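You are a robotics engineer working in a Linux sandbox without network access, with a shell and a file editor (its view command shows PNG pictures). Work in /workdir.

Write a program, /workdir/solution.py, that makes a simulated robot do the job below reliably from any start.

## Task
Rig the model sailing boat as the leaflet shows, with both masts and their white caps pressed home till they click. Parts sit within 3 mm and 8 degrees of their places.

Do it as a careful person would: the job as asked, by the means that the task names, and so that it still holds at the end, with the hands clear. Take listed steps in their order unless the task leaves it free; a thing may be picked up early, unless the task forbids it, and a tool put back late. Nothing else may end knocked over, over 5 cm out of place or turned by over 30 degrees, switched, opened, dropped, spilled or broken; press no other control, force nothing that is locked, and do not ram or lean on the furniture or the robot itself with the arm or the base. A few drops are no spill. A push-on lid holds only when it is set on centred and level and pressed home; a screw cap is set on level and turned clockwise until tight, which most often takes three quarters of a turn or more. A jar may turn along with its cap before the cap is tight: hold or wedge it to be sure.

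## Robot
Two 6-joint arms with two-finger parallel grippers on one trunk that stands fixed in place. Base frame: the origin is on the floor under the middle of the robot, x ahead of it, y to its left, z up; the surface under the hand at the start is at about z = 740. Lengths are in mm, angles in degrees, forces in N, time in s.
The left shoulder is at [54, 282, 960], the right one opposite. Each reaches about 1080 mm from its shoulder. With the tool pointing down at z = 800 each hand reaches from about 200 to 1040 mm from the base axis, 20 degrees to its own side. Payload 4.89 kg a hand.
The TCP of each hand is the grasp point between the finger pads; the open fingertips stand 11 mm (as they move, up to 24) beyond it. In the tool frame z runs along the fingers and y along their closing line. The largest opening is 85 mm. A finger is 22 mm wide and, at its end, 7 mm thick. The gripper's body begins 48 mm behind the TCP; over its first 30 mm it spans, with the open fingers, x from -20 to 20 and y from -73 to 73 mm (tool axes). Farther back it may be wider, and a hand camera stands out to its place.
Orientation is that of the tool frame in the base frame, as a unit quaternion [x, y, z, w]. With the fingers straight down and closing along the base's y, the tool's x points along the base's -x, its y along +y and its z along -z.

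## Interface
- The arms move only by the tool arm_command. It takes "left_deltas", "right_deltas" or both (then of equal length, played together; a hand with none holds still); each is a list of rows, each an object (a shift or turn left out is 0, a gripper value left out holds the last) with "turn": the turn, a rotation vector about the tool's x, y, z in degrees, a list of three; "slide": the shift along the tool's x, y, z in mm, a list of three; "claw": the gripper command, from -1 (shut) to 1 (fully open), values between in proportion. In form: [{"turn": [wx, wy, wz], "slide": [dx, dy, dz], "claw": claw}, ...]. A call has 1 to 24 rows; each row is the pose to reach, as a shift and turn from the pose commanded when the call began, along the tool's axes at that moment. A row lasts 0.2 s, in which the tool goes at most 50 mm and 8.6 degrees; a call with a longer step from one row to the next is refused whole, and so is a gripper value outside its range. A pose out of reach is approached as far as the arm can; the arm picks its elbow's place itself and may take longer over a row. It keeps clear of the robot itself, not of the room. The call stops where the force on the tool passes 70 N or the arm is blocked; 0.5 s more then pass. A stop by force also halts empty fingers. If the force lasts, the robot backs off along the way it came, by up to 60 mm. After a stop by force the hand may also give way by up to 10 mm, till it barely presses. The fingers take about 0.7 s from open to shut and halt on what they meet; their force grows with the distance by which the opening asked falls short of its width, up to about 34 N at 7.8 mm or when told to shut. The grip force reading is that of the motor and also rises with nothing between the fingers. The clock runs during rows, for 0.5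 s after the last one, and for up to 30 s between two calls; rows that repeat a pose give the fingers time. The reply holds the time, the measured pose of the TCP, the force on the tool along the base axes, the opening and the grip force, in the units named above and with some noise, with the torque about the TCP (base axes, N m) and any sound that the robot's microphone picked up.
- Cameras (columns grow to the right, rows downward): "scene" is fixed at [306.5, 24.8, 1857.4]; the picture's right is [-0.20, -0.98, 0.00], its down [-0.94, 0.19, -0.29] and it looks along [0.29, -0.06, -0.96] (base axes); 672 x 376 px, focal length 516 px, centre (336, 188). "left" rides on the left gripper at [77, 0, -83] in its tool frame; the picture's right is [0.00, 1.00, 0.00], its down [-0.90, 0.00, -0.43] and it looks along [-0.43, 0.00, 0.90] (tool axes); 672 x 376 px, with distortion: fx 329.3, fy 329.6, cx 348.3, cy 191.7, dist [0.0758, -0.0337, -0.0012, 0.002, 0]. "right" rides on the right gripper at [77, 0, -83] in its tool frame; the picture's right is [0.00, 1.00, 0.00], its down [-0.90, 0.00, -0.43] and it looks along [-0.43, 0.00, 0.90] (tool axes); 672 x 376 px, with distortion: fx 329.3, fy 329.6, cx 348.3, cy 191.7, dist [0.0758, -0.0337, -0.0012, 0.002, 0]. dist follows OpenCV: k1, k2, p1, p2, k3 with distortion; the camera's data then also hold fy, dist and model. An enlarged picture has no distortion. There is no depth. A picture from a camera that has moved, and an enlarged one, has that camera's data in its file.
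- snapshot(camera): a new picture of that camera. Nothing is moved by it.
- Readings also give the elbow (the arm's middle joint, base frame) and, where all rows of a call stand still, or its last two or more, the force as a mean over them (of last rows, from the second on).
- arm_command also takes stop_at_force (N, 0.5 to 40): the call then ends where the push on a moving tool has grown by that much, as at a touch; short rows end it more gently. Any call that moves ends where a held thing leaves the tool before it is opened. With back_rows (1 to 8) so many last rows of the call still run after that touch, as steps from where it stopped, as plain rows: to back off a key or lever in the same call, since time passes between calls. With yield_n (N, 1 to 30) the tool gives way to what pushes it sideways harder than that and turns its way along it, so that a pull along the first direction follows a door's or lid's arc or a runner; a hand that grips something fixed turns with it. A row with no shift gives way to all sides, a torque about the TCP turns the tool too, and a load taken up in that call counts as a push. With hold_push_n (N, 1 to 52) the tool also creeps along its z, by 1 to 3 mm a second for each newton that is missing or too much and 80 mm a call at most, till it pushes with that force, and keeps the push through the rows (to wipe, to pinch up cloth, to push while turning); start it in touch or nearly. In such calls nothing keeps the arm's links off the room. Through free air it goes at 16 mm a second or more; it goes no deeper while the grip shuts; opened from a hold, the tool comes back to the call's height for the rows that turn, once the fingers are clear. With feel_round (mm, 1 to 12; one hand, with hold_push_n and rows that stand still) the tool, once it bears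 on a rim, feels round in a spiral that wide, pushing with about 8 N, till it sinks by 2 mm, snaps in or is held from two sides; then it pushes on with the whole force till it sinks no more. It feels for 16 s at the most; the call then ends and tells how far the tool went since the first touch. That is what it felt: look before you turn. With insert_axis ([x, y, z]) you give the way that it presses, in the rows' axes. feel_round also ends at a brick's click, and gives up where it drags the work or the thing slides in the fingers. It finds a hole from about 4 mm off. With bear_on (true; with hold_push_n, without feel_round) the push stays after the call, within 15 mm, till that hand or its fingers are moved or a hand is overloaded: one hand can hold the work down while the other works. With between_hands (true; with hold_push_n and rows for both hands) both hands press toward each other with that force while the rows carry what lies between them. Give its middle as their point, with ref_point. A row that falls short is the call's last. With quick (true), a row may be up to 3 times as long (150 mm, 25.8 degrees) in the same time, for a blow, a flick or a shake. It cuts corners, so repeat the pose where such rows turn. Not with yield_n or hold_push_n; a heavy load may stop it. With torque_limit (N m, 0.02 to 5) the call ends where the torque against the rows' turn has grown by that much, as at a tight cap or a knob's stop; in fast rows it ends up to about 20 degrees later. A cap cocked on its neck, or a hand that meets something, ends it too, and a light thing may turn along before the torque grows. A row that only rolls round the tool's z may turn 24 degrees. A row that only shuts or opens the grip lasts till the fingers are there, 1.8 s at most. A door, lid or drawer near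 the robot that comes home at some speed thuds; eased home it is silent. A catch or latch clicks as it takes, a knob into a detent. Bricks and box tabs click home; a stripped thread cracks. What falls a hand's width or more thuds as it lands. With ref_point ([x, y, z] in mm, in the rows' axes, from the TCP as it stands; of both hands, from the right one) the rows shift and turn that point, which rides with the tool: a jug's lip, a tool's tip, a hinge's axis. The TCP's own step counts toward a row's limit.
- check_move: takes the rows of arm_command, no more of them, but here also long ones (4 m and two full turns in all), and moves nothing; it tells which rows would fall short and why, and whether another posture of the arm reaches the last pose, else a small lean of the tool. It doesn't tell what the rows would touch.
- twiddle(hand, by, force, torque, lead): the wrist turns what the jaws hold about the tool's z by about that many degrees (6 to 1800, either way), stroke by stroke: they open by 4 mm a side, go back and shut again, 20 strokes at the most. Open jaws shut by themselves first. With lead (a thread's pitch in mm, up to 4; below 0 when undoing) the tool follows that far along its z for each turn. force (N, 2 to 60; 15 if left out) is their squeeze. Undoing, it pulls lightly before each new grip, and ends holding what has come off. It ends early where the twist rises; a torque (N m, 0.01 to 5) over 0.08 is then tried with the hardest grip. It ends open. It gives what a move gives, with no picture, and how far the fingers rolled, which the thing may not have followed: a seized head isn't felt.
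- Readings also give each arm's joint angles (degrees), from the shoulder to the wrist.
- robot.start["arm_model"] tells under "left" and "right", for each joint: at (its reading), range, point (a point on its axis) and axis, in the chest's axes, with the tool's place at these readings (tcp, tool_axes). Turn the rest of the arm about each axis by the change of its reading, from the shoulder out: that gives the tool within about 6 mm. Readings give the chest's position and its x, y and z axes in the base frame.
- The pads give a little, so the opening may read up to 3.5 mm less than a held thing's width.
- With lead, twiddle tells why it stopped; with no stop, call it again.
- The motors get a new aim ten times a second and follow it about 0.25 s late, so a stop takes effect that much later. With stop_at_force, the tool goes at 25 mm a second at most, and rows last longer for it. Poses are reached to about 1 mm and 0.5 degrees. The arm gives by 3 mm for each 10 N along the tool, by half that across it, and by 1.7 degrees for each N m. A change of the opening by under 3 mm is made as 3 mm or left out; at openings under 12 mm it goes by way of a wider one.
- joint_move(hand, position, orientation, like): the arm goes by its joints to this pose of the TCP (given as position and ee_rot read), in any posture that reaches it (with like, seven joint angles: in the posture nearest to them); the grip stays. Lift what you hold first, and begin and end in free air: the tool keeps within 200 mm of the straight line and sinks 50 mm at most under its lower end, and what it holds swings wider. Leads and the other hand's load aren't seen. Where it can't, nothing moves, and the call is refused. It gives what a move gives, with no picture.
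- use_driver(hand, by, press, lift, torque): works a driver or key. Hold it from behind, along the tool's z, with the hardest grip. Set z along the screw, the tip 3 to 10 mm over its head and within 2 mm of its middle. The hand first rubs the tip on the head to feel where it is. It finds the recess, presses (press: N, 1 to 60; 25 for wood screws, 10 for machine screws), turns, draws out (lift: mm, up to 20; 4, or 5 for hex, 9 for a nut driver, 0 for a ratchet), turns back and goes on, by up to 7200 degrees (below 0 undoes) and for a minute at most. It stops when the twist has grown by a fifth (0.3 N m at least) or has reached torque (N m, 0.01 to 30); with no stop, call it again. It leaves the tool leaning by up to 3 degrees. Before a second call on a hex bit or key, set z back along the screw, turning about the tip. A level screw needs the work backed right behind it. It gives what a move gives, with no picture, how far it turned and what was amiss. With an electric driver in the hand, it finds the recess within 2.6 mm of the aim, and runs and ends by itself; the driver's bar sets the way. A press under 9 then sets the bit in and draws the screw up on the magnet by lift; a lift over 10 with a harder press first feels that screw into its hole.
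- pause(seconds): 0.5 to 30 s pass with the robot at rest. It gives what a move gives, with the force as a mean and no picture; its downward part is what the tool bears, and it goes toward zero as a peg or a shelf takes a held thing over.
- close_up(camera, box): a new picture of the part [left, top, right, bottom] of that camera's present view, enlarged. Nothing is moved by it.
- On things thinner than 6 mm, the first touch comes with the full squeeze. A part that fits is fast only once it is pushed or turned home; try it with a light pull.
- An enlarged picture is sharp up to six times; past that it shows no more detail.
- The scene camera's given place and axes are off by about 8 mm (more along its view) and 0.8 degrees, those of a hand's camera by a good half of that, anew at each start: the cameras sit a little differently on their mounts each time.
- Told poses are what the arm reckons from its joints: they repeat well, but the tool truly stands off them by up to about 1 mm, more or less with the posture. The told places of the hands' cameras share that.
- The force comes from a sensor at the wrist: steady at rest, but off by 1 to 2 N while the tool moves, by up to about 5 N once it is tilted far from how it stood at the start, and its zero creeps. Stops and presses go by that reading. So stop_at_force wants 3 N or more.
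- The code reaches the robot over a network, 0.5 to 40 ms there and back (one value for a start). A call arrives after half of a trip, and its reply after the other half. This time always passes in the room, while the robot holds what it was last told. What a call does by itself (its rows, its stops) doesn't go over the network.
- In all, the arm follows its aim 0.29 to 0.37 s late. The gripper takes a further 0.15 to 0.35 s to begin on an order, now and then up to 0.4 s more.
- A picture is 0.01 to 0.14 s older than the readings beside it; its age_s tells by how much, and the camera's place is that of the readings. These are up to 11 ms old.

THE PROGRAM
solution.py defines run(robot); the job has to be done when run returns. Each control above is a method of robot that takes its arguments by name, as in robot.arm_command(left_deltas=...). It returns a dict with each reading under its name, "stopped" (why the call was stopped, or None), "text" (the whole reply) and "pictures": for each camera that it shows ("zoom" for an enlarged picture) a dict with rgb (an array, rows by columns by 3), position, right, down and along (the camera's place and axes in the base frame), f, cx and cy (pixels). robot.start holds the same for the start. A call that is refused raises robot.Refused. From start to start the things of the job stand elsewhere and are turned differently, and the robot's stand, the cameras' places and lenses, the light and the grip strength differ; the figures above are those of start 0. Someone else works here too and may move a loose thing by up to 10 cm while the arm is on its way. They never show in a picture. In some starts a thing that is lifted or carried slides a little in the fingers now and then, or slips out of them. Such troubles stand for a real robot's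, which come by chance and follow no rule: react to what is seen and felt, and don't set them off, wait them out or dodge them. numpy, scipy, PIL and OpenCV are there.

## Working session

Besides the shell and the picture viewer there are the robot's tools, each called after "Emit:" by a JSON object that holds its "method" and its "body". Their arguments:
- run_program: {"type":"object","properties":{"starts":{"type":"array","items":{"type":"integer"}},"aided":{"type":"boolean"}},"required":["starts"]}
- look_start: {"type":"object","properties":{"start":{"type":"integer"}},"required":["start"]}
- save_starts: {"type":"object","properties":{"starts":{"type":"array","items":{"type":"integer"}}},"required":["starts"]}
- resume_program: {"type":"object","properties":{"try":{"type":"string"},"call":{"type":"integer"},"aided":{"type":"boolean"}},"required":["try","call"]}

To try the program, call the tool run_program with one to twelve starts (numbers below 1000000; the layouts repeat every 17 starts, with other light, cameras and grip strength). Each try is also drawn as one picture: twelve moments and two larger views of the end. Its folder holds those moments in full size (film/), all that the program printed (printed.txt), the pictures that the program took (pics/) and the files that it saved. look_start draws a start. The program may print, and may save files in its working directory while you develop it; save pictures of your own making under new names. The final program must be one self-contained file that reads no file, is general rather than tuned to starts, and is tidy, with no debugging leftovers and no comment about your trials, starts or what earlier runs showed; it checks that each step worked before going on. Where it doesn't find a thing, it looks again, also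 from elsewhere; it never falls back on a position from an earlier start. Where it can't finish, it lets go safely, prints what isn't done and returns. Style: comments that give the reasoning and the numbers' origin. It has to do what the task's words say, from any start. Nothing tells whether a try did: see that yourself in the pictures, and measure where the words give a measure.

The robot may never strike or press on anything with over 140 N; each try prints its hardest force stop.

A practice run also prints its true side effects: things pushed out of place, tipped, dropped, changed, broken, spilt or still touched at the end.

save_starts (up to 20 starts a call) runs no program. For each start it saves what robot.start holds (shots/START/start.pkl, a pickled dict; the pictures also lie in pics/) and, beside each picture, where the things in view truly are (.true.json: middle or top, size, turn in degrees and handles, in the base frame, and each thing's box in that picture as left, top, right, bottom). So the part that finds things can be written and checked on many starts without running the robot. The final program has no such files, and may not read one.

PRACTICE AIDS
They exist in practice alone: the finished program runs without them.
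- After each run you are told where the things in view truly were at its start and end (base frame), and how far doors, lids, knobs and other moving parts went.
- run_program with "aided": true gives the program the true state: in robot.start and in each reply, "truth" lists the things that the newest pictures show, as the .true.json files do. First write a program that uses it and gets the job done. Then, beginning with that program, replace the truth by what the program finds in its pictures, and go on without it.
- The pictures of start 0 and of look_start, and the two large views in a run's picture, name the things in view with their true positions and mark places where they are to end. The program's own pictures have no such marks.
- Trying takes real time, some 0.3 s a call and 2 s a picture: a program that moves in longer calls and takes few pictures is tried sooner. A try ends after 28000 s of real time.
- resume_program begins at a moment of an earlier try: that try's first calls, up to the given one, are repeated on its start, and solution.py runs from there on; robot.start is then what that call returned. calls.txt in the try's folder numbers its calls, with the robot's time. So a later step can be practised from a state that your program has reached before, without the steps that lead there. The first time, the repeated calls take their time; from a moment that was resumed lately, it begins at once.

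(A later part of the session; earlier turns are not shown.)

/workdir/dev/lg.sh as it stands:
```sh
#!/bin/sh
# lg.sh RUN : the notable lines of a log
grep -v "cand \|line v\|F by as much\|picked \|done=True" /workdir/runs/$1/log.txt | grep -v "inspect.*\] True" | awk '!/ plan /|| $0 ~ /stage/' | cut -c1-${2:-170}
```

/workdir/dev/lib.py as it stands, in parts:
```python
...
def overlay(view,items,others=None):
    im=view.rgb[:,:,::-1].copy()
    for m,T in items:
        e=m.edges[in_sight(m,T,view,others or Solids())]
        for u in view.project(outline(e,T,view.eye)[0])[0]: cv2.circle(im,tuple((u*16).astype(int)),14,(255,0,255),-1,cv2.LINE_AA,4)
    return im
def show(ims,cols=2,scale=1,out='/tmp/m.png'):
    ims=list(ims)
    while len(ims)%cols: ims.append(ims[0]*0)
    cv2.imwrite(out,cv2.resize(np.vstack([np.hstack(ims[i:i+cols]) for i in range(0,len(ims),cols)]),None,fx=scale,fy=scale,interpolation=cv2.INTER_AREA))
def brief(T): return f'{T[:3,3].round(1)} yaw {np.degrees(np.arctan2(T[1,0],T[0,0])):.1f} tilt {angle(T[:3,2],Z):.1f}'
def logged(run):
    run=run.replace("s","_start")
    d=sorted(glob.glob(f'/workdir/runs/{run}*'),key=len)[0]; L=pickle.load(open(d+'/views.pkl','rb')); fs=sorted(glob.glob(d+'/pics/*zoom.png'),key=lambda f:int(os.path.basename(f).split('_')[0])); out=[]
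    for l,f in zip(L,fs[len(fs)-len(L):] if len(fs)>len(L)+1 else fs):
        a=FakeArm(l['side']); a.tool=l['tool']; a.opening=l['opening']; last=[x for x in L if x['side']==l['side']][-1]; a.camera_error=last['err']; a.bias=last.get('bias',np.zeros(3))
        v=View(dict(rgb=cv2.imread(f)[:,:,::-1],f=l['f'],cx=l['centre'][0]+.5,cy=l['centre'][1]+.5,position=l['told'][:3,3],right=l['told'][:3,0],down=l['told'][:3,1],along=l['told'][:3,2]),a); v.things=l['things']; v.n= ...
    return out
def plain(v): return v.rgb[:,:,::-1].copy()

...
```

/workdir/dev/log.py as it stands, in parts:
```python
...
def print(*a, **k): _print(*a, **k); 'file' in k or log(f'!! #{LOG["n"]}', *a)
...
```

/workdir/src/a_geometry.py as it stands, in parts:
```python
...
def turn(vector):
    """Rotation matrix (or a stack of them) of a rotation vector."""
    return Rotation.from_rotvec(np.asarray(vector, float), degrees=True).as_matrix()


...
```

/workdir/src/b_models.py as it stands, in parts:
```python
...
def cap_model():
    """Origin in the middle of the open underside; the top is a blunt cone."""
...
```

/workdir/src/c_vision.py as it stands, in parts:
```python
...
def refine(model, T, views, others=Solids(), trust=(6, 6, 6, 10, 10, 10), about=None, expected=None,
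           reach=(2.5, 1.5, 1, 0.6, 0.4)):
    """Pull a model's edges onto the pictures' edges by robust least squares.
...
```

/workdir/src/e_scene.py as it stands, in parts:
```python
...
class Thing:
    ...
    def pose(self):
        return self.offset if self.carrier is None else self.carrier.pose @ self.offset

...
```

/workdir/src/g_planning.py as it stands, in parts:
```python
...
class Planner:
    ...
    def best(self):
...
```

Emit:
{"method": "run_program", "body": {"starts": [18,20,24,23,26,27,28,29]}}

```text
start 18: the program ran to its end; ended at 1776 s after 777 calls; force stops 0; side effects: none; picture: runs/024_start18/film.png
truly, at the start (base frame, mm): model boat hull middle [908.0, -16.0, 790.0], turned 94.0 degrees; hiking pole middle [751.0, -453.0, 763.0], turned 88.0 degrees; hiking pole middle [733.0, -418.0, 763.0], turned 90.0 degrees; hiking pole middle [733.0, -386.0, 763.0], turned 90.0 degrees; hiking pole middle [733.0, -354.0, 763.0], turned 90.0 degrees; hiking pole middle [733.0, -322.0, 763.0], turned 90.0 degrees; hiking pole middle [733.0, -290.0, 763.0], turned 90.0 degrees; thwart middle [687.0, -200.0, 761.0], turned 89.0 degrees; thwart middle [685.0, -145.0, 761.0], turned 90.0 degrees; thwart middle [685.0, -89.0, 761.0], turned 90.0 degrees; water keg middle [780.0, -146.0, 758.0], turned 173.0 degrees; water keg middle [763.0, 247.0, 758.0], turned -26.0 degrees; name board middle [685.0, 115.0, 764.0], turned 90.0 degrees; steering oar middle [930.0, 334.0, 782.0], turned 90.0 degrees; mainsail middle [595.0, 287.0, 746.0], turned -38.0 degrees; foresail middle [732.0, 414.0, 776.0], turned -171.0 degrees
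truly, at the end (base frame, mm): model boat hull middle [826.0, 40.0, 790.0], turned 98.0 degrees; hiking pole middle [811.0, -94.0, 830.0], turned 98.0 degrees; hiking pole middle [809.0, -62.0, 830.0], turned 98.0 degrees; hiking pole middle [806.0, -31.0, 830.0], turned 98.0 degrees; hiking pole middle [803.0, 1.0, 830.0], turned 98.0 degrees; hiking pole middle [798.0, 33.0, 830.0], turned 98.0 degrees; hiking pole middle [793.0, 65.0, 830.0], turned 98.0 degrees; thwart middle [801.0, 187.0, 828.0], turned 98.0 degrees; thwart middle [813.0, 103.0, 828.0], turned 98.0 degrees; thwart middle [850.0, -166.0, 828.0], turned 98.0 degrees; water keg middle [807.0, 145.0, 821.0], turned 45.0 degrees; water keg middle [771.0, 233.0, 751.0], turned 45.0 degrees; name board middle [887.0, 47.0, 776.0], turned 98.0 degrees; steering oar middle [857.0, -216.0, 832.0], turned 98.0 degrees; mainsail middle [856.0, 49.0, 905.0], turned 98.0 degrees; foresail middle [829.0, 153.0, 890.0], turned 99.0 degrees
advance: the left arm was stopped on its way
advance: the aft keg is not where it was
advance: no way was found to grip the aft keg
advance: no way was found to grip the aft keg
advance: no way was found to grip the aft keg
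advance: no way was found to grip the aft keg
advance: no way was found to grip the aft keg
advance: no way was found to grip the aft keg
advance: no way was found to grip the aft keg
advance: no way was found to grip the aft keg
advance: no way was found to grip the aft keg
Not done: aft keg

start 20: the program ran to its end; ended at 5930 s after 3410 calls; force stops 0; side effects: none; picture: runs/024_start20/film.png
truly, at the start (base frame, mm): model boat hull middle [916.0, -92.0, 790.0], turned -80.0 degrees; hiking pole middle [685.0, -508.0, 763.0], turned 93.0 degrees; hiking pole middle [683.0, -468.0, 763.0], turned 90.0 degrees; hiking pole middle [683.0, -436.0, 763.0], turned 90.0 degrees; hiking pole middle [683.0, -404.0, 763.0], turned 90.0 degrees; hiking pole middle [683.0, -372.0, 763.0], turned 90.0 degrees; hiking pole middle [683.0, -340.0, 763.0], turned 90.0 degrees; thwart middle [637.0, -239.0, 761.0], turned 88.0 degrees; thwart middle [635.0, -195.0, 761.0], turned 90.0 degrees; thwart middle [633.0, -134.0, 761.0], turned 89.0 degrees; water keg middle [769.0, 146.0, 758.0], turned 6.0 degrees; water keg middle [733.0, -294.0, 758.0], turned -23.0 degrees; name board middle [635.0, 65.0, 764.0], turned 90.0 degrees; steering oar middle [880.0, 284.0, 782.0], turned 90.0 degrees; mainsail middle [667.0, 273.0, 851.0], turned 90.0 degrees; foresail middle [794.0, 295.0, 837.0], turned 90.0 degrees
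truly, at the end (base frame, mm): model boat hull middle [874.0, -331.0, 790.0], turned -67.0 degrees; hiking pole middle [854.0, -198.0, 830.0], turned -68.0 degrees; hiking pole middle [864.0, -228.0, 830.0], turned -68.0 degrees; hiking pole middle [875.0, -258.0, 830.0], turned -67.0 degrees; hiking pole middle [887.0, -287.0, 830.0], turned -67.0 degrees; hiking pole middle [899.0, -317.0, 830.0], turned -68.0 degrees; hiking pole middle [913.0, -345.0, 830.0], turned -67.0 degrees; thwart middle [936.0, -466.0, 828.0], turned -69.0 degrees; thwart middle [903.0, -388.0, 828.0], turned 113.0 degrees; thwart middle [800.0, -138.0, 828.0], turned -67.0 degrees; water keg middle [889.0, -413.0, 814.0], turned -150.0 degrees; water keg middle [840.0, -177.0, 817.0], turned 4.0 degrees; name board middle [816.0, -354.0, 776.0], turned 112.0 degrees; steering oar middle [779.0, -91.0, 832.0], turned -67.0 degrees; mainsail middle [551.0, -393.0, 754.0], turned -170.0 degrees; foresail middle [898.0, -439.0, 890.0], turned -67.0 degrees
advance: no way was found to grip the name board
advance: the mainsail's cap was not found
recover: no clear way for the right arm
recover: no clear way for the right arm
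advance: the mainsail's cap was not found
advance: the mainsail's cap was not found
advance: the mainsail's cap is not in the hand as it was
recover: the right arm was stopped on its way
recover: the hull was not found
advance: the mainsail's cap was not found
advance: the mainsail's cap was not found
advance: the mainsail's cap was not found
advance: the mainsail's cap was not found
advance: the mainsail's cap was not found
advance: the mainsail's cap was not found
advance: the foresail's cap does not go into its place
advance: the foresail's cap does not go into its place
advance: no way was found to grip the aft keg
advance: no way was found to grip the aft keg
advance: no way was found to grip the aft keg
advance: no way was found to grip the aft keg
advance: no way was found to grip the aft keg
advance: no way was found to grip the aft keg
advance: no way was found to grip the aft keg
advance: no way was found to grip the aft keg
advance: no way was found to grip the aft keg
advance: the forward keg was not found
advance: the forward keg was not found
advance: the forward keg was not found
advance: the forward keg was not found
advance: the forward keg was not found
advance: the forward keg was not found
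advance: the forward keg was not found
advance: the forward keg was not found
advance: the forward keg was not found
Not done: aft keg, forward keg, mainsail's cap

start 24: the program ran to its end; ended at 1042 s after 550 calls; force stops 0; side effects: none; picture: runs/024_start24/film.png
truly, at the start (base frame, mm): model boat hull middle [657.0, -71.0, 790.0], turned -93.0 degrees; hiking pole middle [836.0, 353.0, 763.0], turned -88.0 degrees; hiking pole middle [816.0, 318.0, 763.0], turned -90.0 degrees; hiking pole middle [816.0, 286.0, 763.0], turned -90.0 degrees; hiking pole middle [816.0, 254.0, 763.0], turned -90.0 degrees; hiking pole middle [816.0, 222.0, 763.0], turned -90.0 degrees; hiking pole middle [816.0, 190.0, 763.0], turned -90.0 degrees; thwart middle [865.0, 101.0, 761.0], turned -90.0 degrees; thwart middle [865.0, 45.0, 761.0], turned -90.0 degrees; thwart middle [865.0, -11.0, 761.0], turned -90.0 degrees; water keg middle [780.0, -26.0, 758.0], turned -51.0 degrees; water keg middle [879.0, -350.0, 758.0], turned -87.0 degrees; name board middle [865.0, -215.0, 764.0], turned -90.0 degrees; steering oar middle [620.0, -434.0, 782.0], turned -90.0 degrees; mainsail middle [871.0, -524.0, 776.0], turned 49.0 degrees; foresail middle [679.0, -437.0, 761.0], turned 10.0 degrees
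truly, at the end (base frame, mm): model boat hull middle [657.0, -71.0, 790.0], turned -93.0 degrees; hiking pole middle [698.0, 57.0, 830.0], turned -93.0 degrees; hiking pole middle [693.0, 26.0, 830.0], turned -93.0 degrees; hiking pole middle [690.0, -6.0, 830.0], turned -93.0 degrees; hiking pole middle [688.0, -38.0, 830.0], turned -93.0 degrees; hiking pole middle [686.0, -70.0, 830.0], turned -93.0 degrees; hiking pole middle [686.0, -101.0, 830.0], turned -93.0 degrees; thwart middle [654.0, -220.0, 828.0], turned -93.0 degrees; thwart middle [658.0, -136.0, 828.0], turned -93.0 degrees; thwart middle [673.0, 135.0, 828.0], turned -93.0 degrees; water keg middle [672.0, 94.0, 821.0], turned -12.0 degrees; water keg middle [657.0, -179.0, 821.0], turned 10.0 degrees; name board middle [596.0, -66.0, 776.0], turned -93.0 degrees; steering oar middle [676.0, 186.0, 832.0], turned -93.0 degrees; foresail middle [635.0, -181.0, 890.0], turned -94.0 degrees; masthead cap middle [659.0, -135.0, 1006.0], turned -12.0 degrees
The boat is rigged.

start 23: the program ran to its end; ended at 1087 s after 592 calls; force stops 0; side effects: none; picture: runs/024_start23/film.png
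truly, at the start (base frame, mm): model boat hull middle [531.0, 17.0, 790.0], turned -90.0 degrees; hiking pole middle [716.0, 400.0, 763.0], turned -90.0 degrees; hiking pole middle [716.0, 368.0, 763.0], turned -90.0 degrees; hiking pole middle [716.0, 336.0, 763.0], turned -90.0 degrees; hiking pole middle [716.0, 304.0, 763.0], turned -90.0 degrees; hiking pole middle [716.0, 272.0, 763.0], turned -90.0 degrees; hiking pole middle [702.0, 235.0, 763.0], turned -87.0 degrees; thwart middle [765.0, 151.0, 761.0], turned -90.0 degrees; thwart middle [765.0, 95.0, 761.0], turned -90.0 degrees; thwart middle [766.0, 38.0, 761.0], turned -91.0 degrees; water keg middle [667.0, -8.0, 758.0], turned -11.0 degrees; water keg middle [669.0, -73.0, 758.0], turned 162.0 degrees; name board middle [765.0, -165.0, 764.0], turned -90.0 degrees; steering oar middle [520.0, -384.0, 782.0], turned -90.0 degrees; mainsail middle [733.0, -373.0, 851.0], turned -90.0 degrees; foresail middle [606.0, -395.0, 837.0], turned -90.0 degrees
truly, at the end (base frame, mm): model boat hull middle [531.0, 17.0, 790.0], turned -90.0 degrees; hiking pole middle [566.0, 147.0, 830.0], turned -90.0 degrees; hiking pole middle [562.0, 115.0, 830.0], turned -90.0 degrees; hiking pole middle [561.0, 84.0, 830.0], turned -90.0 degrees; hiking pole middle [560.0, 52.0, 830.0], turned -90.0 degrees; hiking pole middle [560.0, 19.0, 830.0], turned -91.0 degrees; hiking pole middle [561.0, -12.0, 830.0], turned -90.0 degrees; thwart middle [535.0, -132.0, 828.0], turned -90.0 degrees; thwart middle [536.0, -48.0, 828.0], turned -90.0 degrees; thwart middle [538.0, 223.0, 828.0], turned -90.0 degrees; water keg middle [536.0, -91.0, 821.0], turned -10.0 degrees; water keg middle [537.0, 182.0, 821.0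], turned -136.0 degrees; name board middle [470.0, 18.0, 776.0], turned -90.0 degrees; steering oar middle [538.0, 275.0, 832.0], turned -90.0 degrees; mainsail middle [501.0, 12.0, 905.0], turned -90.0 degrees; foresail middle [513.0, -94.0, 890.0], turned -90.0 degrees
advance: the right arm was stopped on its way
advance: no way was found to grip the name board
advance: no way was found to grip the name board
The boat is rigged.

start 26: the program ran to its end; ended at 957 s after 537 calls; force stops 0; side effects: none; picture: runs/024_start26/film.png
truly, at the start (base frame, mm): model boat hull middle [584.0, 36.0, 790.0], turned -85.0 degrees; hiking pole middle [770.0, 459.0, 763.0], turned -89.0 degrees; hiking pole middle [766.0, 418.0, 763.0], turned -90.0 degrees; hiking pole middle [766.0, 386.0, 763.0], turned -90.0 degrees; hiking pole middle [766.0, 354.0, 763.0], turned -90.0 degrees; hiking pole middle [766.0, 322.0, 763.0], turned -90.0 degrees; hiking pole middle [766.0, 290.0, 763.0], turned -90.0 degrees; thwart middle [815.0, 201.0, 761.0], turned -90.0 degrees; thwart middle [815.0, 152.0, 761.0], turned -87.0 degrees; thwart middle [814.0, 85.0, 761.0], turned -87.0 degrees; water keg middle [738.0, -189.0, 758.0], turned 42.0 degrees; water keg middle [721.0, -39.0, 758.0], turned -155.0 degrees; name board middle [815.0, -115.0, 764.0], turned -90.0 degrees; steering oar middle [570.0, -334.0, 782.0], turned -90.0 degrees; mainsail middle [796.0, -321.0, 751.0], turned -140.0 degrees; foresail middle [656.0, -345.0, 837.0], turned -90.0 degrees
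truly, at the end (base frame, mm): model boat hull middle [584.0, 36.0, 790.0], turned -85.0 degrees; hiking pole middle [607.0, 170.0, 830.0], turned -85.0 degrees; hiking pole middle [607.0, 137.0, 830.0], turned -85.0 degrees; hiking pole middle [608.0, 106.0, 830.0], turned -85.0 degrees; hiking pole middle [609.0, 73.0, 830.0], turned -85.0 degrees; hiking pole middle [613.0, 41.0, 830.0], turned -85.0 degrees; hiking pole middle [616.0, 10.0, 830.0], turned -85.0 degrees; thwart middle [601.0, -112.0, 828.0], turned -85.0 degrees; thwart middle [594.0, -27.0, 828.0], turned -86.0 degrees; thwart middle [572.0, 242.0, 828.0], turned -85.0 degrees; water keg middle [598.0, -70.0, 821.0], turned 35.0 degrees; water keg middle [576.0, 202.0, 821.0], turned 174.0 degrees; name board middle [522.0, 32.0, 776.0], turned -85.0 degrees; steering oar middle [568.0, 294.0, 832.0], turned -85.0 degrees; mainsail middle [555.0, 29.0, 905.0], turned -86.0 degrees; foresail middle [576.0, -76.0, 890.0], turned -86.0 degrees
The boat is rigged.

start 27: the program ran to its end; ended at 1313 s after 789 calls; force stops 0; side effects: none; picture: runs/024_start27/film.png
truly, at the start (base frame, mm): model boat hull middle [675.0, 66.0, 790.0], turned 90.0 degrees; hiking pole middle [534.0, -350.0, 763.0], turned 90.0 degrees; hiking pole middle [534.0, -318.0, 763.0], turned 90.0 degrees; hiking pole middle [534.0, -286.0, 763.0], turned 90.0 degrees; hiking pole middle [534.0, -254.0, 763.0], turned 90.0 degrees; hiking pole middle [534.0, -222.0, 763.0], turned 90.0 degrees; hiking pole middle [534.0, -190.0, 763.0], turned 90.0 degrees; thwart middle [480.0, -91.0, 761.0], turned 94.0 degrees; thwart middle [485.0, -45.0, 761.0], turned 90.0 degrees; thwart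 middle [484.0, 51.0, 751.0], turned 93.0 degrees; water keg middle [543.0, 200.0, 758.0], turned -30.0 degrees; water keg middle [379.0, 311.0, 758.0], turned -109.0 degrees; name board middle [485.0, 215.0, 764.0], turned 90.0 degrees; steering oar middle [730.0, 434.0, 782.0], turned 90.0 degrees; mainsail middle [495.0, 446.0, 773.0], turned 70.0 degrees; foresail middle [644.0, 445.0, 837.0], turned 90.0 degrees
truly, at the end (base frame, mm): model boat hull middle [675.0, 65.0, 790.0], turned 90.0 degrees; hiking pole middle [642.0, -66.0, 830.0], turned 90.0 degrees; hiking pole middle [644.0, -33.0, 830.0], turned 90.0 degrees; hiking pole middle [646.0, -1.0, 830.0], turned 90.0 degrees; hiking pole middle [647.0, 31.0, 830.0], turned 90.0 degrees; hiking pole middle [647.0, 63.0, 830.0], turned 90.0 degrees; hiking pole middle [646.0, 94.0, 830.0], turned 90.0 degrees; thwart middle [670.0, 215.0, 828.0], turned 90.0 degrees; thwart middle [671.0, 129.0, 828.0], turned 90.0 degrees; thwart middle [670.0, -141.0, 828.0], turned 90.0 degrees; water keg middle [671.0, 172.0, 821.0], turned 34.0 degrees; water keg middle [670.0, -100.0, 821.0], turned 0.0 degrees; name board middle [737.0, 64.0, 776.0], turned 90.0 degrees; steering oar middle [670.0, -192.0, 832.0], turned 90.0 degrees; mainsail middle [705.0, 70.0, 905.0], turned 90.0 degrees; foresail middle [693.0, 177.0, 890.0], turned 91.0 degrees
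advance: the name board is not where it was
advance: the fingers missed the name board
advance: the name board is not where it was
advance: the name board is not where it was
advance: the steering oar does not go into its place
The boat is rigged.

start 28: the program ran to its end; ended at 2010 s after 995 calls; force stops 0; side effects: none; picture: runs/024_start28/film.png
truly, at the start (base frame, mm): model boat hull middle [856.0, -25.0, 790.0], turned 91.0 degrees; hiking pole middle [683.0, -400.0, 763.0], turned 90.0 degrees; hiking pole middle [683.0, -368.0, 763.0], turned 90.0 degrees; hiking pole middle [683.0, -336.0, 763.0], turned 90.0 degrees; hiking pole middle [683.0, -304.0, 763.0], turned 90.0 degrees; hiking pole middle [683.0, -272.0, 763.0], turned 90.0 degrees; hiking pole middle [680.0, -237.0, 763.0], turned 90.0 degrees; thwart middle [629.0, -139.0, 761.0], turned 88.0 degrees; thwart middle [635.0, -95.0, 761.0], turned 90.0 degrees; thwart middle [635.0, -39.0, 761.0], turned 90.0 degrees; water keg middle [728.0, -99.0, 758.0], turned -55.0 degrees; water keg middle [563.0, -289.0, 758.0], turned 158.0 degrees; name board middle [635.0, 165.0, 764.0], turned 90.0 degrees; steering oar middle [880.0, 384.0, 782.0], turned 90.0 degrees; mainsail middle [667.0, 373.0, 851.0], turned 90.0 degrees; foresail middle [1052.0, 379.0, 746.0], turned -140.0 degrees
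truly, at the end (base frame, mm): model boat hull middle [783.0, 31.0, 790.0], turned 95.0 degrees; hiking pole middle [760.0, -102.0, 830.0], turned 95.0 degrees; hiking pole middle [760.0, -69.0, 830.0], turned 95.0 degrees; hiking pole middle [759.0, -38.0, 830.0], turned 95.0 degrees; hiking pole middle [757.0, -6.0, 830.0], turned 95.0 degrees; hiking pole middle [755.0, 26.0, 830.0], turned 94.0 degrees; hiking pole middle [750.0, 58.0, 830.0], turned 94.0 degrees; thwart middle [766.0, 179.0, 828.0], turned 95.0 degrees; thwart middle [772.0, 95.0, 828.0], turned 95.0 degrees; thwart middle [794.0, -175.0, 828.0], turned 95.0 degrees; water keg middle [769.0, 138.0, 821.0], turned 81.0 degrees; water keg middle [791.0, -134.0, 821.0], turned 149.0 degrees; name board middle [844.0, 35.0, 776.0], turned 95.0 degrees; steering oar middle [798.0, -226.0, 832.0], turned 95.0 degrees; mainsail middle [813.0, 39.0, 905.0], turned 96.0 degrees; foresail middle [792.0, 144.0, 890.0], turned 96.0 degrees
advance: the left arm was stopped on its way
advance: no clear way for the left arm
advance: the left arm was stopped on its way
advance: no way was found to grip the foresail's cap
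advance: no way was found to grip the foresail's cap
advance: no way was found to grip the foresail's cap
advance: no way was found to grip the foresail's cap
advance: no way was found to grip the foresail's cap
advance: no way was found to grip the foresail's cap
advance: no way was found to grip the foresail's cap
advance: no way was found to grip the foresail's cap
advance: no way was found to grip the foresail's cap
Not done: foresail's cap

start 29: the program ran to its end; ended at 1046 s after 570 calls; force stops 0; side effects: none; picture: runs/024_start29/film.png
truly, at the start (base frame, mm): model boat hull middle [662.0, 24.0, 790.0], turned -92.0 degrees; hiking pole middle [821.0, 460.0, 763.0], turned -94.0 degrees; hiking pole middle [816.0, 418.0, 763.0], turned -90.0 degrees; hiking pole middle [816.0, 386.0, 763.0], turned -90.0 degrees; hiking pole middle [816.0, 354.0, 763.0], turned -90.0 degrees; hiking pole middle [816.0, 322.0, 763.0], turned -90.0 degrees; hiking pole middle [816.0, 290.0, 763.0], turned -90.0 degrees; thwart middle [862.0, 196.0, 761.0], turned -92.0 degrees; thwart middle [865.0, 145.0, 761.0], turned -90.0 degrees; thwart middle [865.0, 59.0, 757.0], turned -86.0 degrees; water keg middle [785.0, 157.0, 758.0], turned 123.0 degrees; water keg middle [783.0, 108.0, 758.0], turned -15.0 degrees; name board middle [865.0, -115.0, 764.0], turned -90.0 degrees; steering oar middle [620.0, -334.0, 782.0], turned -90.0 degrees; mainsail middle [927.0, -320.0, 750.0], turned 160.0 degrees; foresail middle [839.0, -451.0, 757.0], turned 124.0 degrees
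truly, at the end (base frame, mm): model boat hull middle [662.0, 24.0, 790.0], turned -92.0 degrees; hiking pole middle [701.0, 155.0, 830.0], turned -91.0 degrees; hiking pole middle [696.0, 122.0, 830.0], turned -92.0 degrees; hiking pole middle [694.0, 91.0, 830.0], turned -92.0 degrees; hiking pole middle [692.0, 58.0, 830.0], turned -92.0 degrees; hiking pole middle [691.0, 26.0, 830.0], turned -92.0 degrees; hiking pole middle [691.0, -6.0, 830.0], turned -92.0 degrees; thwart middle [662.0, -125.0, 828.0], turned -92.0 degrees; thwart middle [664.0, -40.0, 828.0], turned -92.0 degrees; thwart middle [675.0, 230.0, 828.0], turned 88.0 degrees; water keg middle [673.0, 190.0, 821.0], turned 97.0 degrees; water keg middle [663.0, -83.0, 821.0], turned -60.0 degrees; name board middle [600.0, 28.0, 776.0], turned -92.0 degrees; steering oar middle [677.0, 282.0, 832.0], turned -92.0 degrees; mainsail middle [633.0, 21.0, 905.0], turned -93.0 degrees; foresail middle [640.0, -87.0, 890.0], turned -92.0 degrees
The boat is rigged.
```

```bash
cd /workdir/dev; ./lg.sh 024_start20 190 | head -75
```

```text
   short #18 left 2.3 [ 380.4  559.5 1152.2] 676.0 [[215.0, 580.0, 1394.0], [311.0, 487.0, 1394.0], [380.0, 559.0, 1394.0]]
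   short #46 left 3.4 [ 895.4   23.8 1022.7] 764.0 [[782.0, 312.0, 1185.0], [763.0, 180.0, 1185.0], [857.0, 166.0, 1214.0]]
== stock bias [0.04 1.17 0.06] call 74 t=172
   short #77 right 2.3 [ 878.66 -113.47  898.34] 783.0 [[807.0, -265.0, 1140.0], [779.0, -134.0, 1140.0], [877.0, -114.0, 1140.0]]
   short #81 right 2.6 [ 813.46 -149.77  837.34] 697.0 [[736.0, -301.0, 1078.0], [713.0, -170.0, 1078.0], [811.0, -152.0, 1079.0]]
  hull [ 856.1 -129.   740.8] yaw -82.8 tilt 0.3
!! #90 advance: no way was found to grip the name board
   short #99 right 2.4 [ 854.46 -256.87 1024.14] 752.0 [[750.0, -452.0, 1259.0], [756.0, -318.0, 1259.0], [856.0, -323.0, 1257.0]]
  hull [ 855.8 -129.1  740.4] yaw -82.8 tilt 0.3
== recovered call 100 t=240
   short #101 right 2.0 [591.86  99.73 897.24] 671.0 [[567.0, -16.0, 1135.0], [484.0, 89.0, 1135.0], [562.0, 151.0, 1132.0]]
   short #119 left 3.0 [788.64 -33.03 932.16] 708.0 [[727.0, 246.0, 1124.0], [693.0, 117.0, 1124.0], [789.0, 92.0, 1139.0]]
   short #132 left 2.1 [ 378.94  558.97 1148.46] 675.0 [[214.0, 580.0, 1391.0], [310.0, 488.0, 1391.0], [379.0, 560.0, 1390.0]]
   short #174 right 2.9 [ 866.26 -234.47  843.94] 685.0 [[734.0, -341.0, 1058.0], [718.0, -208.0, 1058.0], [815.0, -197.0, 1078.0]]
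   short #177 right 2.7 [ 866.06 -234.47  841.24] 685.0 [[734.0, -341.0, 1055.0], [718.0, -208.0, 1055.0], [815.0, -197.0, 1075.0]]
   short #181 right 3.3 [ 382.36 -561.97 1151.14] 675.0 [[218.0, -583.0, 1393.0], [314.0, -490.0, 1393.0], [383.0, -562.0, 1393.0]]
   short #194 right 2.2 [ 782.06  -58.27 1018.14] 661.0 [[672.0, -336.0, 1194.0], [654.0, -204.0, 1194.0], [750.0, -191.0, 1218.0]]
   short #268 left 2.2 [ 854.84  -56.23 1005.56] 796.0 [[794.0, 223.0, 1197.0], [759.0, 94.0, 1197.0], [854.0, 68.0, 1213.0]]
   short #306 left 2.1 [ 378.84  558.57 1151.06] 677.0 [[214.0, 580.0, 1393.0], [310.0, 487.0, 1393.0], [379.0, 559.0, 1393.0]]
   short #331 left 2.0 [ 379.74  561.17 1148.36] 674.0 [[214.0, 582.0, 1390.0], [310.0, 490.0, 1390.0], [379.0, 562.0, 1390.0]]
   #454  [863.0, -187.5, 1001.1] F[1.3, 1.5, 10.3] o12.0 
   #455  [862.8, -187.8, 1001.1] F[1.2, 1.8, 17.1] o12.0 
   #456  [862.2, -187.8, 1000.2] F[-0.1, 3.8, 20.9] o12.0  heard: snap
   #457  [862.1, -187.6, 1000.2] F[2.7, 0.6, 12.0] o12.0 
   #458  [862.2, -187.5, 1000.2] F[1.9, -1.4, 6.7] o12.0 
 plan foresail cost 99 5s left pt [0.  0.  5.5] w15 c30 tilt 44 stage [ 666.5    4.9 1037.3] yaw -170.7 tilt 31.6 right pt [  0.    0.  122.5] w12 c0 tilt 0
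  held v191 True 0.79 hand [-0.8 -0.5  1.4  1.3  0.7 -1.2]
   short #484 left 2.2 [ 381.74  560.97 1150.96] 673.0 [[216.0, 581.0, 1393.0], [312.0, 488.0, 1393.0], [381.0, 560.0, 1393.0]]
   short #497 right 2.1 [ 876.96 -277.47  969.44] 763.0 [[780.0, -411.0, 1212.0], [778.0, -278.0, 1212.0], [878.0, -277.0, 1211.0]]
   #498  [877.1, -276.3, 969.3] F[-0.7, 0.1, 12.4] o12.0 
   #499  [877.4, -276.1, 969.3] F[0.6, 0.6, 16.9] o12.0 
   #500  [876.1, -277.0, 968.0] F[-4.0, -1.5, 24.5] o12.0  heard: snap
   #501  [876.1, -277.0, 968.0] F[-0.5, 0.1, 12.3] o12.0 
   #502  [876.1, -276.9, 968.0] F[0.0, 0.3, 7.1] o12.0 
   short #508 right 2.6 [ 380.76 -559.07 1152.34] 675.0 [[216.0, -580.0, 1394.0], [311.0, -487.0, 1394.0], [381.0, -558.0, 1394.0]]
   short #550 left 2.3 [ 855.54 -185.03 1032.16] 745.0 [[739.0, 135.0, 1071.0], [687.0, 12.0, 1071.0], [739.0, -10.0, 1153.0]]
   short #553 left 2.1 [ 856.44 -182.83 1022.96] 744.0 [[738.0, 133.0, 1068.0], [686.0, 11.0, 1068.0], [740.0, -12.0, 1149.0]]
   #557  [856.6, -184.1, 1022.5] F[-2.8, 1.4, 6.7] o17.6 
   #558  [856.4, -183.7, 1021.7] F[-1.2, 1.9, 8.1] o17.6  heard: snap
   #559  [856.4, -183.6, 1021.7] F[-0.9, 1.1, 6.8] o17.6 
   short #563 left 2.3 [ 856.24 -182.33 1019.36] 743.0 [[738.0, 134.0, 1064.0], [686.0, 12.0, 1064.0], [740.0, -11.0, 1145.0]]
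   short #607 left 2.5 [ 382.34  560.77 1150.36] 673.0 [[216.0, 582.0, 1392.0], [312.0, 489.0, 1392.0], [381.0, 561.0, 1392.0]]
!! #705 advance: the mainsail's cap was not found
!! #707 recover: no clear way for the right arm
!! #709 recover: no clear way for the right arm
   short #758 left 2.8 [ 382.44  560.97 1148.96] 675.0 [[218.0, 583.0, 1392.0], [314.0, 490.0, 1392.0], [383.0, 562.0, 1391.0]]
   short #796 right 2.1 [ 379.76 -558.77 1151.74] 675.0 [[215.0, -579.0, 1394.0], [310.0, -486.0, 1394.0], [380.0, -558.0, 1394.0]]
   short #812 left 2.3 [ 377.84  559.47 1150.46] 675.0 [[211.0, 579.0, 1392.0], [308.0, 488.0, 1392.0], [377.0, 560.0, 1392.0]]
!! #855 advance: the mainsail's cap was not found
  hull [ 855.8 -129.2  740.1] yaw -82.9 tilt 0.2
== recovered call 864 t=1578
   short #873 left 2.5 [933.14  54.47 888.26] 773.0 [[821.0, 332.0, 1065.0], [806.0, 199.0, 1065.0], [902.0, 188.0, 1088.0]]
   short #880 right 2.6 [951.46 -75.67 922.14] 798.0 [[811.0, -200.0, 1114.0], [774.0, -72.0, 1114.0], [865.0, -46.0, 1146.0]]
!! #1005 advance: the mainsail's cap was not found
  hull [ 856.6 -128.9  739.8] yaw -82.9 tilt 0.3
== recovered call 1013 t=1846
   short #1014 right 2.0 [ 844.96 -224.37 1114.84] 758.0 [[718.0, -409.0, 1337.0], [716.0, -276.0, 1337.0], [815.0, -274.0, 1350.0]]
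   #1024  [862.2, -199.0, 1059.0] F[-1.5, -0.3, -12.3] o18.0 
   #1025  [863.1, -195.0, 1058.9] F[-0.4, -2.3, -8.1] o18.4 
  held v465 False 0.06 hand [ 0.2 -0.  -0.6  0.3 -0.2  0.4]
!! #1026 advance: the mainsail's cap is not in the hand as it was
   #1029  [540.3, -437.8, 1117.7] F[0.0, 0.2, 0.5] o0.0 the held thing left the tool; the commanded pose is now the  heard: pop, thud
!! #1029 recover: the right arm was stopped on its way
!! #1071 recover: the hull was not found
   #1086  [714.8, -287.2, 855.4] F[-4.2, 0.8, 8.7] o64.8 
   #1087  [715.9, -287.4, 853.4] F[-9.0, 1.6, 9.4] o65.2 
   #1089  [687.8, -263.8, 853.5] F[6.2, -14.1, 5.8] o61.6 
   #1090  [684.9, -256.4, 855.0] F[5.6, -10.5, 8.7] o61.6 
   #1092  [687.8, -261.3, 850.3] F[-0.9, 0.4, 4.0] o61.2  heard: pop
   #1095  [682.6, -217.8, 855.1] F[4.1, -6.2, -3.0] o60.4 
   #1096  [682.2, -214.9, 856.1] F[6.3, -3.0, -5.5] o60.4 
   #1098  [671.9, -239.1, 861.4] F[7.1, 14.2, 6.1] o60.4 
   #1099  [673.7, -244.4, 859.4] F[12.0, 18.2, 16.1] o61.6 
   #1101  [656.2, -213.3, 850.7] F[8.5, -13.4, 6.6] o61.2 
   #1102  [656.6, -203.1, 851.6] F[7.9, -8.0, -0.1] o60.4 
```

```bash
cd /workdir/dev && sed -i 's/grep -v "cand /grep -v "short #[0-9]* [a-z]* [23]\\.\\|cand /' lg.sh; sed -n "/plan mainsail's cap/,/#705/p" ../runs/024_start20/log.txt | grep -v "short\|F by as" | head -24 | cut -c1-170;  sed -n "/recovered call 1013/,/#1026/p" ../runs/024_start20/log.txt | grep -v "short\|F by as" | head -24 | cut -c1-170
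```

```text
 plan mainsail's cap cost 74 4s left pt [0. 0. 8.] w18 c4 tilt 60  left pt [0. 0. 8.] w18 c4 tilt 60
  cand mainsail's cap v201-201  [0.79] [788.2 437.1 741. ] yaw 12.2 tilt 0.0 0.1s
 picked mainsail's cap #513 o17.6
  line v202 #517 0.73 miss [-0.1 -2.2 35.5] hand [ 0.9  1.  -0.6  0.3  2.1  0.2]
  line v203 #522 0.67/0.68 miss [ 0.4  0.5 20.9] hand [ 0.3 -0.1  0.4  0.2  2.5  0.3]
  line v205 #525 0.64/0.68 miss [ 0.5 -0.1 14.6] hand [ 1.2  0.4 -0.   0.3  2.1  0.3]
  line v207 #528 0.71/0.63 miss [-0.6  1.3  4.6] hand [ 2.8  0.8 -1.9  0.4  2.8  0.4]
  line v209 #531 0.66/0.63 miss [ 0.2 -0.7 10.5] hand [ 0.6  0.5  0.5  0.5 -0.3  0.3]
  line v211 #534 0.69/0.67 miss [0.  0.3 8.4] hand [ 0.5  1.   1.1  0.  -1.2  0.3]
  line v213 #537 0.68/0.66 miss [-0.3  0.8  2.9] hand [ 1.8  0.8 -1.3  0.4  2.4  0.4]
  line v215 #540 0.67/0.62 miss [-0.4 -0.3 12.9] hand [ 2.6  1.2 -1.7  0.3  2.5  0.3]
  line v217 #543 0.67/0.67 miss [0.2 0.7 4.8] hand [ 1.5  0.7 -0.6  0.5  1.5  0.6]
  line v219 #546 0.69/0.63 miss [-0.2  1.   3.9] hand [ 2.8  1.1 -1.7  0.7  1.9  0.7]
  line v221 #549 0.62/0.69 miss [0.7 0.2 7.1] hand [0.3 0.7 0.6 0.7 0.1 0.8]
  line v223 #552 0.68/0.73 miss [-0.2 -2.2  8.5] hand [-0.6  1.   1.4  0.9  1.   0.9]
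  line v225 #555 0.68/0.70 miss [-0.   1.1  1.6] hand [ 1.1  1.  -0.5  1.1  1.2  1. ]
   #557  [856.6, -184.1, 1022.5] F[-2.8, 1.4, 6.7] o17.6 
   #558  [856.4, -183.7, 1021.7] F[-1.2, 1.9, 8.1] o17.6  heard: snap
   #559  [856.4, -183.6, 1021.7] F[-0.9, 1.1, 6.8] o17.6 
  cand mainsail's cap v229-230  [0.7  0.71] [ 865.  -194.3  997.6] yaw 166.4 tilt 0.0 0.2s
  cand mainsail's cap v229-230 any [0.85 0.7  0.69] [ 908.  -367.8  753.3] yaw -123.1 tilt 102.6 0.8s
  cand mainsail's cap v231-232  [0.29] [ 911.7 -367.5  750.1] yaw -92.1 tilt 90.9 0.2s
  cand mainsail's cap v231-232 any [0.67 0.56 0.52] [ 887.3 -349.3  850. ] yaw 42.1 tilt 78.8 0.9s
  cand mainsail's cap v233-234  [0.5  0.49] [ 880.9 -343.3  841.5] yaw -55.3 tilt 85.9 0.2s
== recovered call 1013 t=1846
  cand mainsail's cap v462-463  [0.7  0.72] [ 864.6 -193.5  999.1] yaw 161.5 tilt 0.0 0.3s
  cand mainsail's cap v462-463 any [0.7  0.7  0.67] [ 864.6 -193.5  999.2] yaw 152.6 tilt 0.0 0.7s
 plan mainsail's cap cost 3 0s right pt [0. 0. 8.] w18 c0 tilt 15  right pt [0. 0. 8.] w18 c0 tilt 14
  cand mainsail's cap v464-464  [0.7 0.7] [ 863.6 -195.3  998.1] yaw -165.1 tilt 0.0 0.1s
 picked mainsail's cap #1023 o18.0
   #1024  [862.2, -199.0, 1059.0] F[-1.5, -0.3, -12.3] o18.0 
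   #1025  [863.1, -195.0, 1058.9] F[-0.4, -2.3, -8.1] o18.4 
  held v465 False 0.06 hand [ 0.2 -0.  -0.6  0.3 -0.2  0.4]
!! #1026 advance: the mainsail's cap is not in the hand as it was
```

```bash
cd /workdir/dev && sed -n '/name board done=True/,$p' ../runs/024_start18/log.txt | grep -v "short\|F by as\|hull \[" | head -16 | cut -c1-170; echo; grep -A40 "mainsail's cap done=True" ../runs/024_start28/log.txt | grep -v "short\|F by as\|hull \[" | head -16 | cut -c1-170; ./lg.sh 024_start28 | head -14
```

```text
== name board done=True call 163 t=377
 plan aft keg cost 9 0s left pt [0. 0. 7.] w22 c0 tilt 15  left pt [0. 0. 7.] w22 c0 tilt 15
  cand aft keg v66-66  []  0.1s
!! #166 advance: the aft keg is not where it was
== recovered call 175 t=403
  cand aft keg v70-71  [0.11 0.1 ] [704.5 280.3 760. ] yaw -44.7 tilt 26.9 0.2s
  cand aft keg v70-71 any [0.5  0.45 0.45] [768.9 242.1 759.8] yaw 50.5 tilt 10.6 0.8s
  cand aft keg v72-73  [0.4  0.29 0.2 ] [776.2 234.1 760.3] yaw 56.5 tilt 32.4 0.2s
  cand aft keg v72-73 any [0.82 0.81 0.8 ] [771.4 232.2 751.6] yaw -135.9 tilt 90.8 1.0s
!! #184 advance: no way was found to grip the aft keg
== recovered call 193 t=470
  cand aft keg v77-78  [0.8] [771.5 232.2 750.7] yaw -135.7 tilt 90.8 0.1s
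  cand aft keg v77-78 any [0.8  0.8  0.81] [771.5 232.2 750.7] yaw -135.7 tilt 90.8 0.9s
!! #198 advance: no way was found to grip the aft keg
== recovered call 207 t=533
  cand aft keg v82-83  [0.81 0.8 ] [771.3 232.  751. ] yaw -135.8 tilt 90.8 0.2s

== mainsail's cap done=True call 635 t=1252
 plan foresail's cap cost 0 0s left pt [0. 0. 8.] w18 c0 tilt 0  left pt [0. 0. 8.] w18 c0 tilt 0
  cand foresail's cap v243-243  [0.78 0.77] [532.7 418.  740.7] yaw 53.5 tilt 0.0 0.1s
 picked foresail's cap #643 o17.5
   #645  [563.9, 325.0, 900.3] F[-0.7, 1.2, -0.1] o0.0 the held thing left the tool; the commanded pose is now the  heard: thud
!! #645 advance: the left arm was stopped on its way
== recovered call 654 t=1299
  cand foresail's cap v247-248  [0. 0. 0.] [564.9 324.7 740.5] yaw 97.0 tilt 0.0 0.2s
  cand foresail's cap v247-248 any [0.   0.03 0.  ] [564.9 324.7 740.5] yaw 97.0 tilt 0.0 0.2s
  cand foresail's cap v249-251 any [0.68 0.69 0.68] [743.3 258.1 745.7] yaw 86.6 tilt 50.6 0.8s
  cand foresail's cap v252-253  [0.45 0.36] [741.2 257.2 744.8] yaw 88.2 tilt 36.5 0.2s
  cand foresail's cap v252-253 any [0.48 0.44 0.43] [741.2 246.5 747.5] yaw -157.4 tilt 81.3 0.9s
  cand foresail's cap v254-255  [0.48 0.36] [740.9 247.  746.6] yaw -171.9 tilt 75.1 0.2s
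  cand foresail's cap v254-255 any [0.47 0.43 0.45] [740.9 247.  746.8] yaw -169.8 tilt 75.8 1.0s
  cand foresail's cap v256-257  [0.45 0.39 0.38] [740.5 256.5 745.5] yaw 128.5 tilt 31.6 0.2s
  cand foresail's cap v256-257 any [0.58 0.44 0.42] [740.7 246.1 749.1] yaw -91.3 tilt 90.0 0.9s
== stock bias [ 0.6   0.33 -0.27] call 78 t=178
  hull [777.7  29.4 740.9] yaw 94.9 tilt 0.5
   #158 feel [846.2, 83.1, 808.1] F[-2.1, 1.2, 4.4] o6.0 it sank and bears again, or is held from two sides; the comm
   short #222 left 4.4 [814.5  -61.27 939.13] 749.0 [[783.0, 276.0, 1090.0], [757.0, 145.0, 1090.0], [855.0, 126.0, 1088.0]]
 plan steering oar cost 54 5s left pt [-50.    0.   10.7] w8 c12 tilt 32 stage [ 463.1   39.7 1136.7] yaw -82.7 tilt 7.0 right pt [ 0.  0. 24.] w16 c0 tilt 15
  held v180 True 0.82 hand [-0.7 -0.3 -2.3  1.8  5.1 -0.3]
   #488  [772.3, 94.7, 1000.5] F[-1.3, 1.2, 13.5] o12.0 
   #489  [772.5, 94.2, 1000.2] F[-1.0, 1.1, 17.1] o12.0 
   #490  [771.7, 95.2, 999.1] F[-5.8, 2.5, 21.6] o12.0  heard: snap
   #491  [771.6, 95.3, 999.1] F[-2.8, 1.4, 10.9] o12.0 
 plan foresail cost 89 1s left pt [0.  0.  5.5] w15 c30 tilt 31 stage [ 552.8   74.7 1096.9] yaw 177.4 tilt 37.8 right pt [  0.    0.  122.5] w12 c0 tilt 15
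   #506  [856.3, 226.6, 933.5] F[-1.2, -0.2, -0.7] o0.0 the held thing left the tool; the commanded pose is now the  heard: thud
!! #506 advance: the left arm was stopped on its way
  hull [777.6  30.6 740.1] yaw 95.0 tilt 0.3
```

```bash
cd /workdir/dev && sed -n '/== stock/,/name board done=True/p' ../runs/024_start18/log.txt | grep -v "short\|F by as\|line v" | cut -c1-150 | head -20; grep -A12 "v256-257 any" ../runs/024_start28/log.txt | grep "cand\|!!" | cut -c1-150| head -8; cat > q.py <<'E'
from lib import *
V=logged('024s18'); W=logged('024s28'); show([plain(V[67]),plain(V[72]),plain(W[250]),plain(W[258])],2,.9)
E
python3 q.py
```

```text
== stock bias [ 0.39  0.93 -0.21] call 70 t=159
  cand aft keg v38-38  [0.88] [763.  246.  758.3] yaw -105.5 tilt 0.0 0.2s
 picked aft keg #75 o22.4
   #77  [726.0, 272.5, 900.0] F[0.5, 0.0, -0.4] o0.0 the held thing left the tool; the commanded pose is now the  heard: thud
!! #77 advance: the left arm was stopped on its way
  hull [902.8 -18.6 740.2] yaw 93.6 tilt 0.2
== recovered call 85 t=198
  cand name board v42-43  [0.81] [684.7 114.2 764. ] yaw 89.8 tilt 0.0 0.3s
  cand forward keg v44-44  [0.88] [ 780.1 -146.4  758.2] yaw 157.7 tilt 0.0 0.2s
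 picked forward keg #96 o22.4
  cand forward keg v46-47  [0.9] [ 556.  -467.7  758.2] yaw 25.3 tilt 0.0 0.4s
  cand forward keg v46-47 any [0.9 0.9 0.9] [ 556.  -467.7  758.2] yaw -83.6 tilt 0.0 1.7s
  cand mainsail's cap v48-48  [0.77 0.75 0.75] [812.3 265.  740.9] yaw 116.9 tilt 0.0 0.2s
 picked mainsail's cap #114 o17.7
  cand mainsail's cap v50-51  [0.74] [478.9 437.1 740.3] yaw 124.2 tilt 0.0 0.2s
  cand mainsail's cap v50-51 any [0.74 0.74 0.75] [478.9 437.1 740.3] yaw -120.6 tilt 0.0 1.1s
  hull [820.7  37.4 740.1] yaw 97.7 tilt 0.2
 plan name board cost 18 0s left pt [49.  0. 14.] w6 c0 tilt 15  left pt [49.  0. 14.] w6 c0 tilt 18
  cand name board v56-56  [0.92 0.93] [677.1 106.1 782.6] yaw 89.8 tilt 5.8 0.1s
 picked name board #146 o6.0
  cand foresail's cap v256-257 any [0.58 0.44 0.42] [740.7 246.1 749.1] yaw -91.3 tilt 90.0 0.9s
  cand foresail's cap v258-259  [0.42 0.43] [742.3 249.2 744.8] yaw -142.9 tilt 53.0 0.2s
  cand foresail's cap v258-259 any [0.45 0.44 0.42] [741.3 257.1 744.4] yaw 67.6 tilt 34.7 1.0s
  cand foresail's cap v260-279 any [0.5  0.49 0.49] [740.8 257.9 741.1] yaw 165.9 tilt 15.7 1.2s
  cand foresail's cap v280-281  [0.43 0.42] [740.9 255.8 744.8] yaw 160.3 tilt 26.0 0.2s
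  cand foresail's cap v280-281 any [0.41 0.4  0.39] [741.4 247.9 745.6] yaw -148.4 tilt 63.0 0.9s
  cand foresail's cap v282-283  [0.39 0.32 0.38] [740.5 256.  745.5] yaw -155.2 tilt 30.9 0.2s
  cand foresail's cap v282-283 any [0.39 0.4  0.33] [740.3 257.1 746.3] yaw 76.1 tilt 35.2 1.0s
```

View /tmp/m.png

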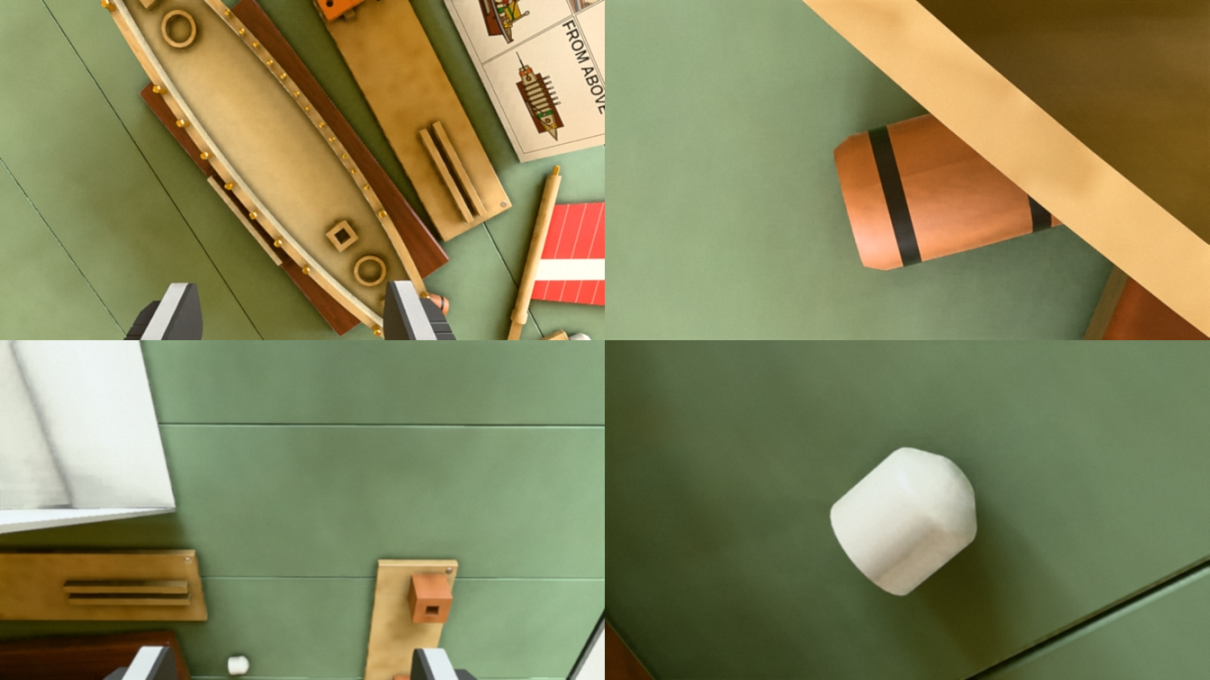

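```bash
cd /workdir/dev && cat > q.py <<'E'
from lib import *
W=logged('024s28'); m=cap_model(); ims=[]
for ns in ((256,257),(258,259),(280,281)):
    vs=[W[n] for n in ns]; best=None
    for yaw in range(0,360,15):
      for dx in ((0,0),(0,-4),(0,4),(3,0),(-3,0)):
        R=turn(yaw*Z)@turn(90*Y); T=pose((741+dx[0],252+dx[1],749),R)@pose(-9*Z); f=refine(m,T,vs,trust=(4,4,1,1,1,15))
        if best is None or f.support>best.support: best=f
    print(ns,round(best.support,2),best.seen,brief(best.pose),[round(refine(m,best.pose,[v],trust=(2,2,1,1,1,3)).support,2) for v in vs])
    ims+=[overlay(v,[(m,best.pose)])[60:320,190:490] for v in vs]
show(ims,3,1.3)
E
python3 q.py
```

```text
(256, 257) 0.62 174 [740.7 246.3 749. ] yaw 68.3 tilt 89.0 [np.float64(0.67), np.float64(0.5)]
(258, 259) 0.56 169 [741.1 246.1 748.4] yaw 110.3 tilt 89.8 [np.float64(0.64), np.float64(0.51)]
(280, 281) 0.66 197 [740.6 246.5 749.2] yaw 88.7 tilt 89.9 [np.float64(0.73), np.float64(0.64)]
```

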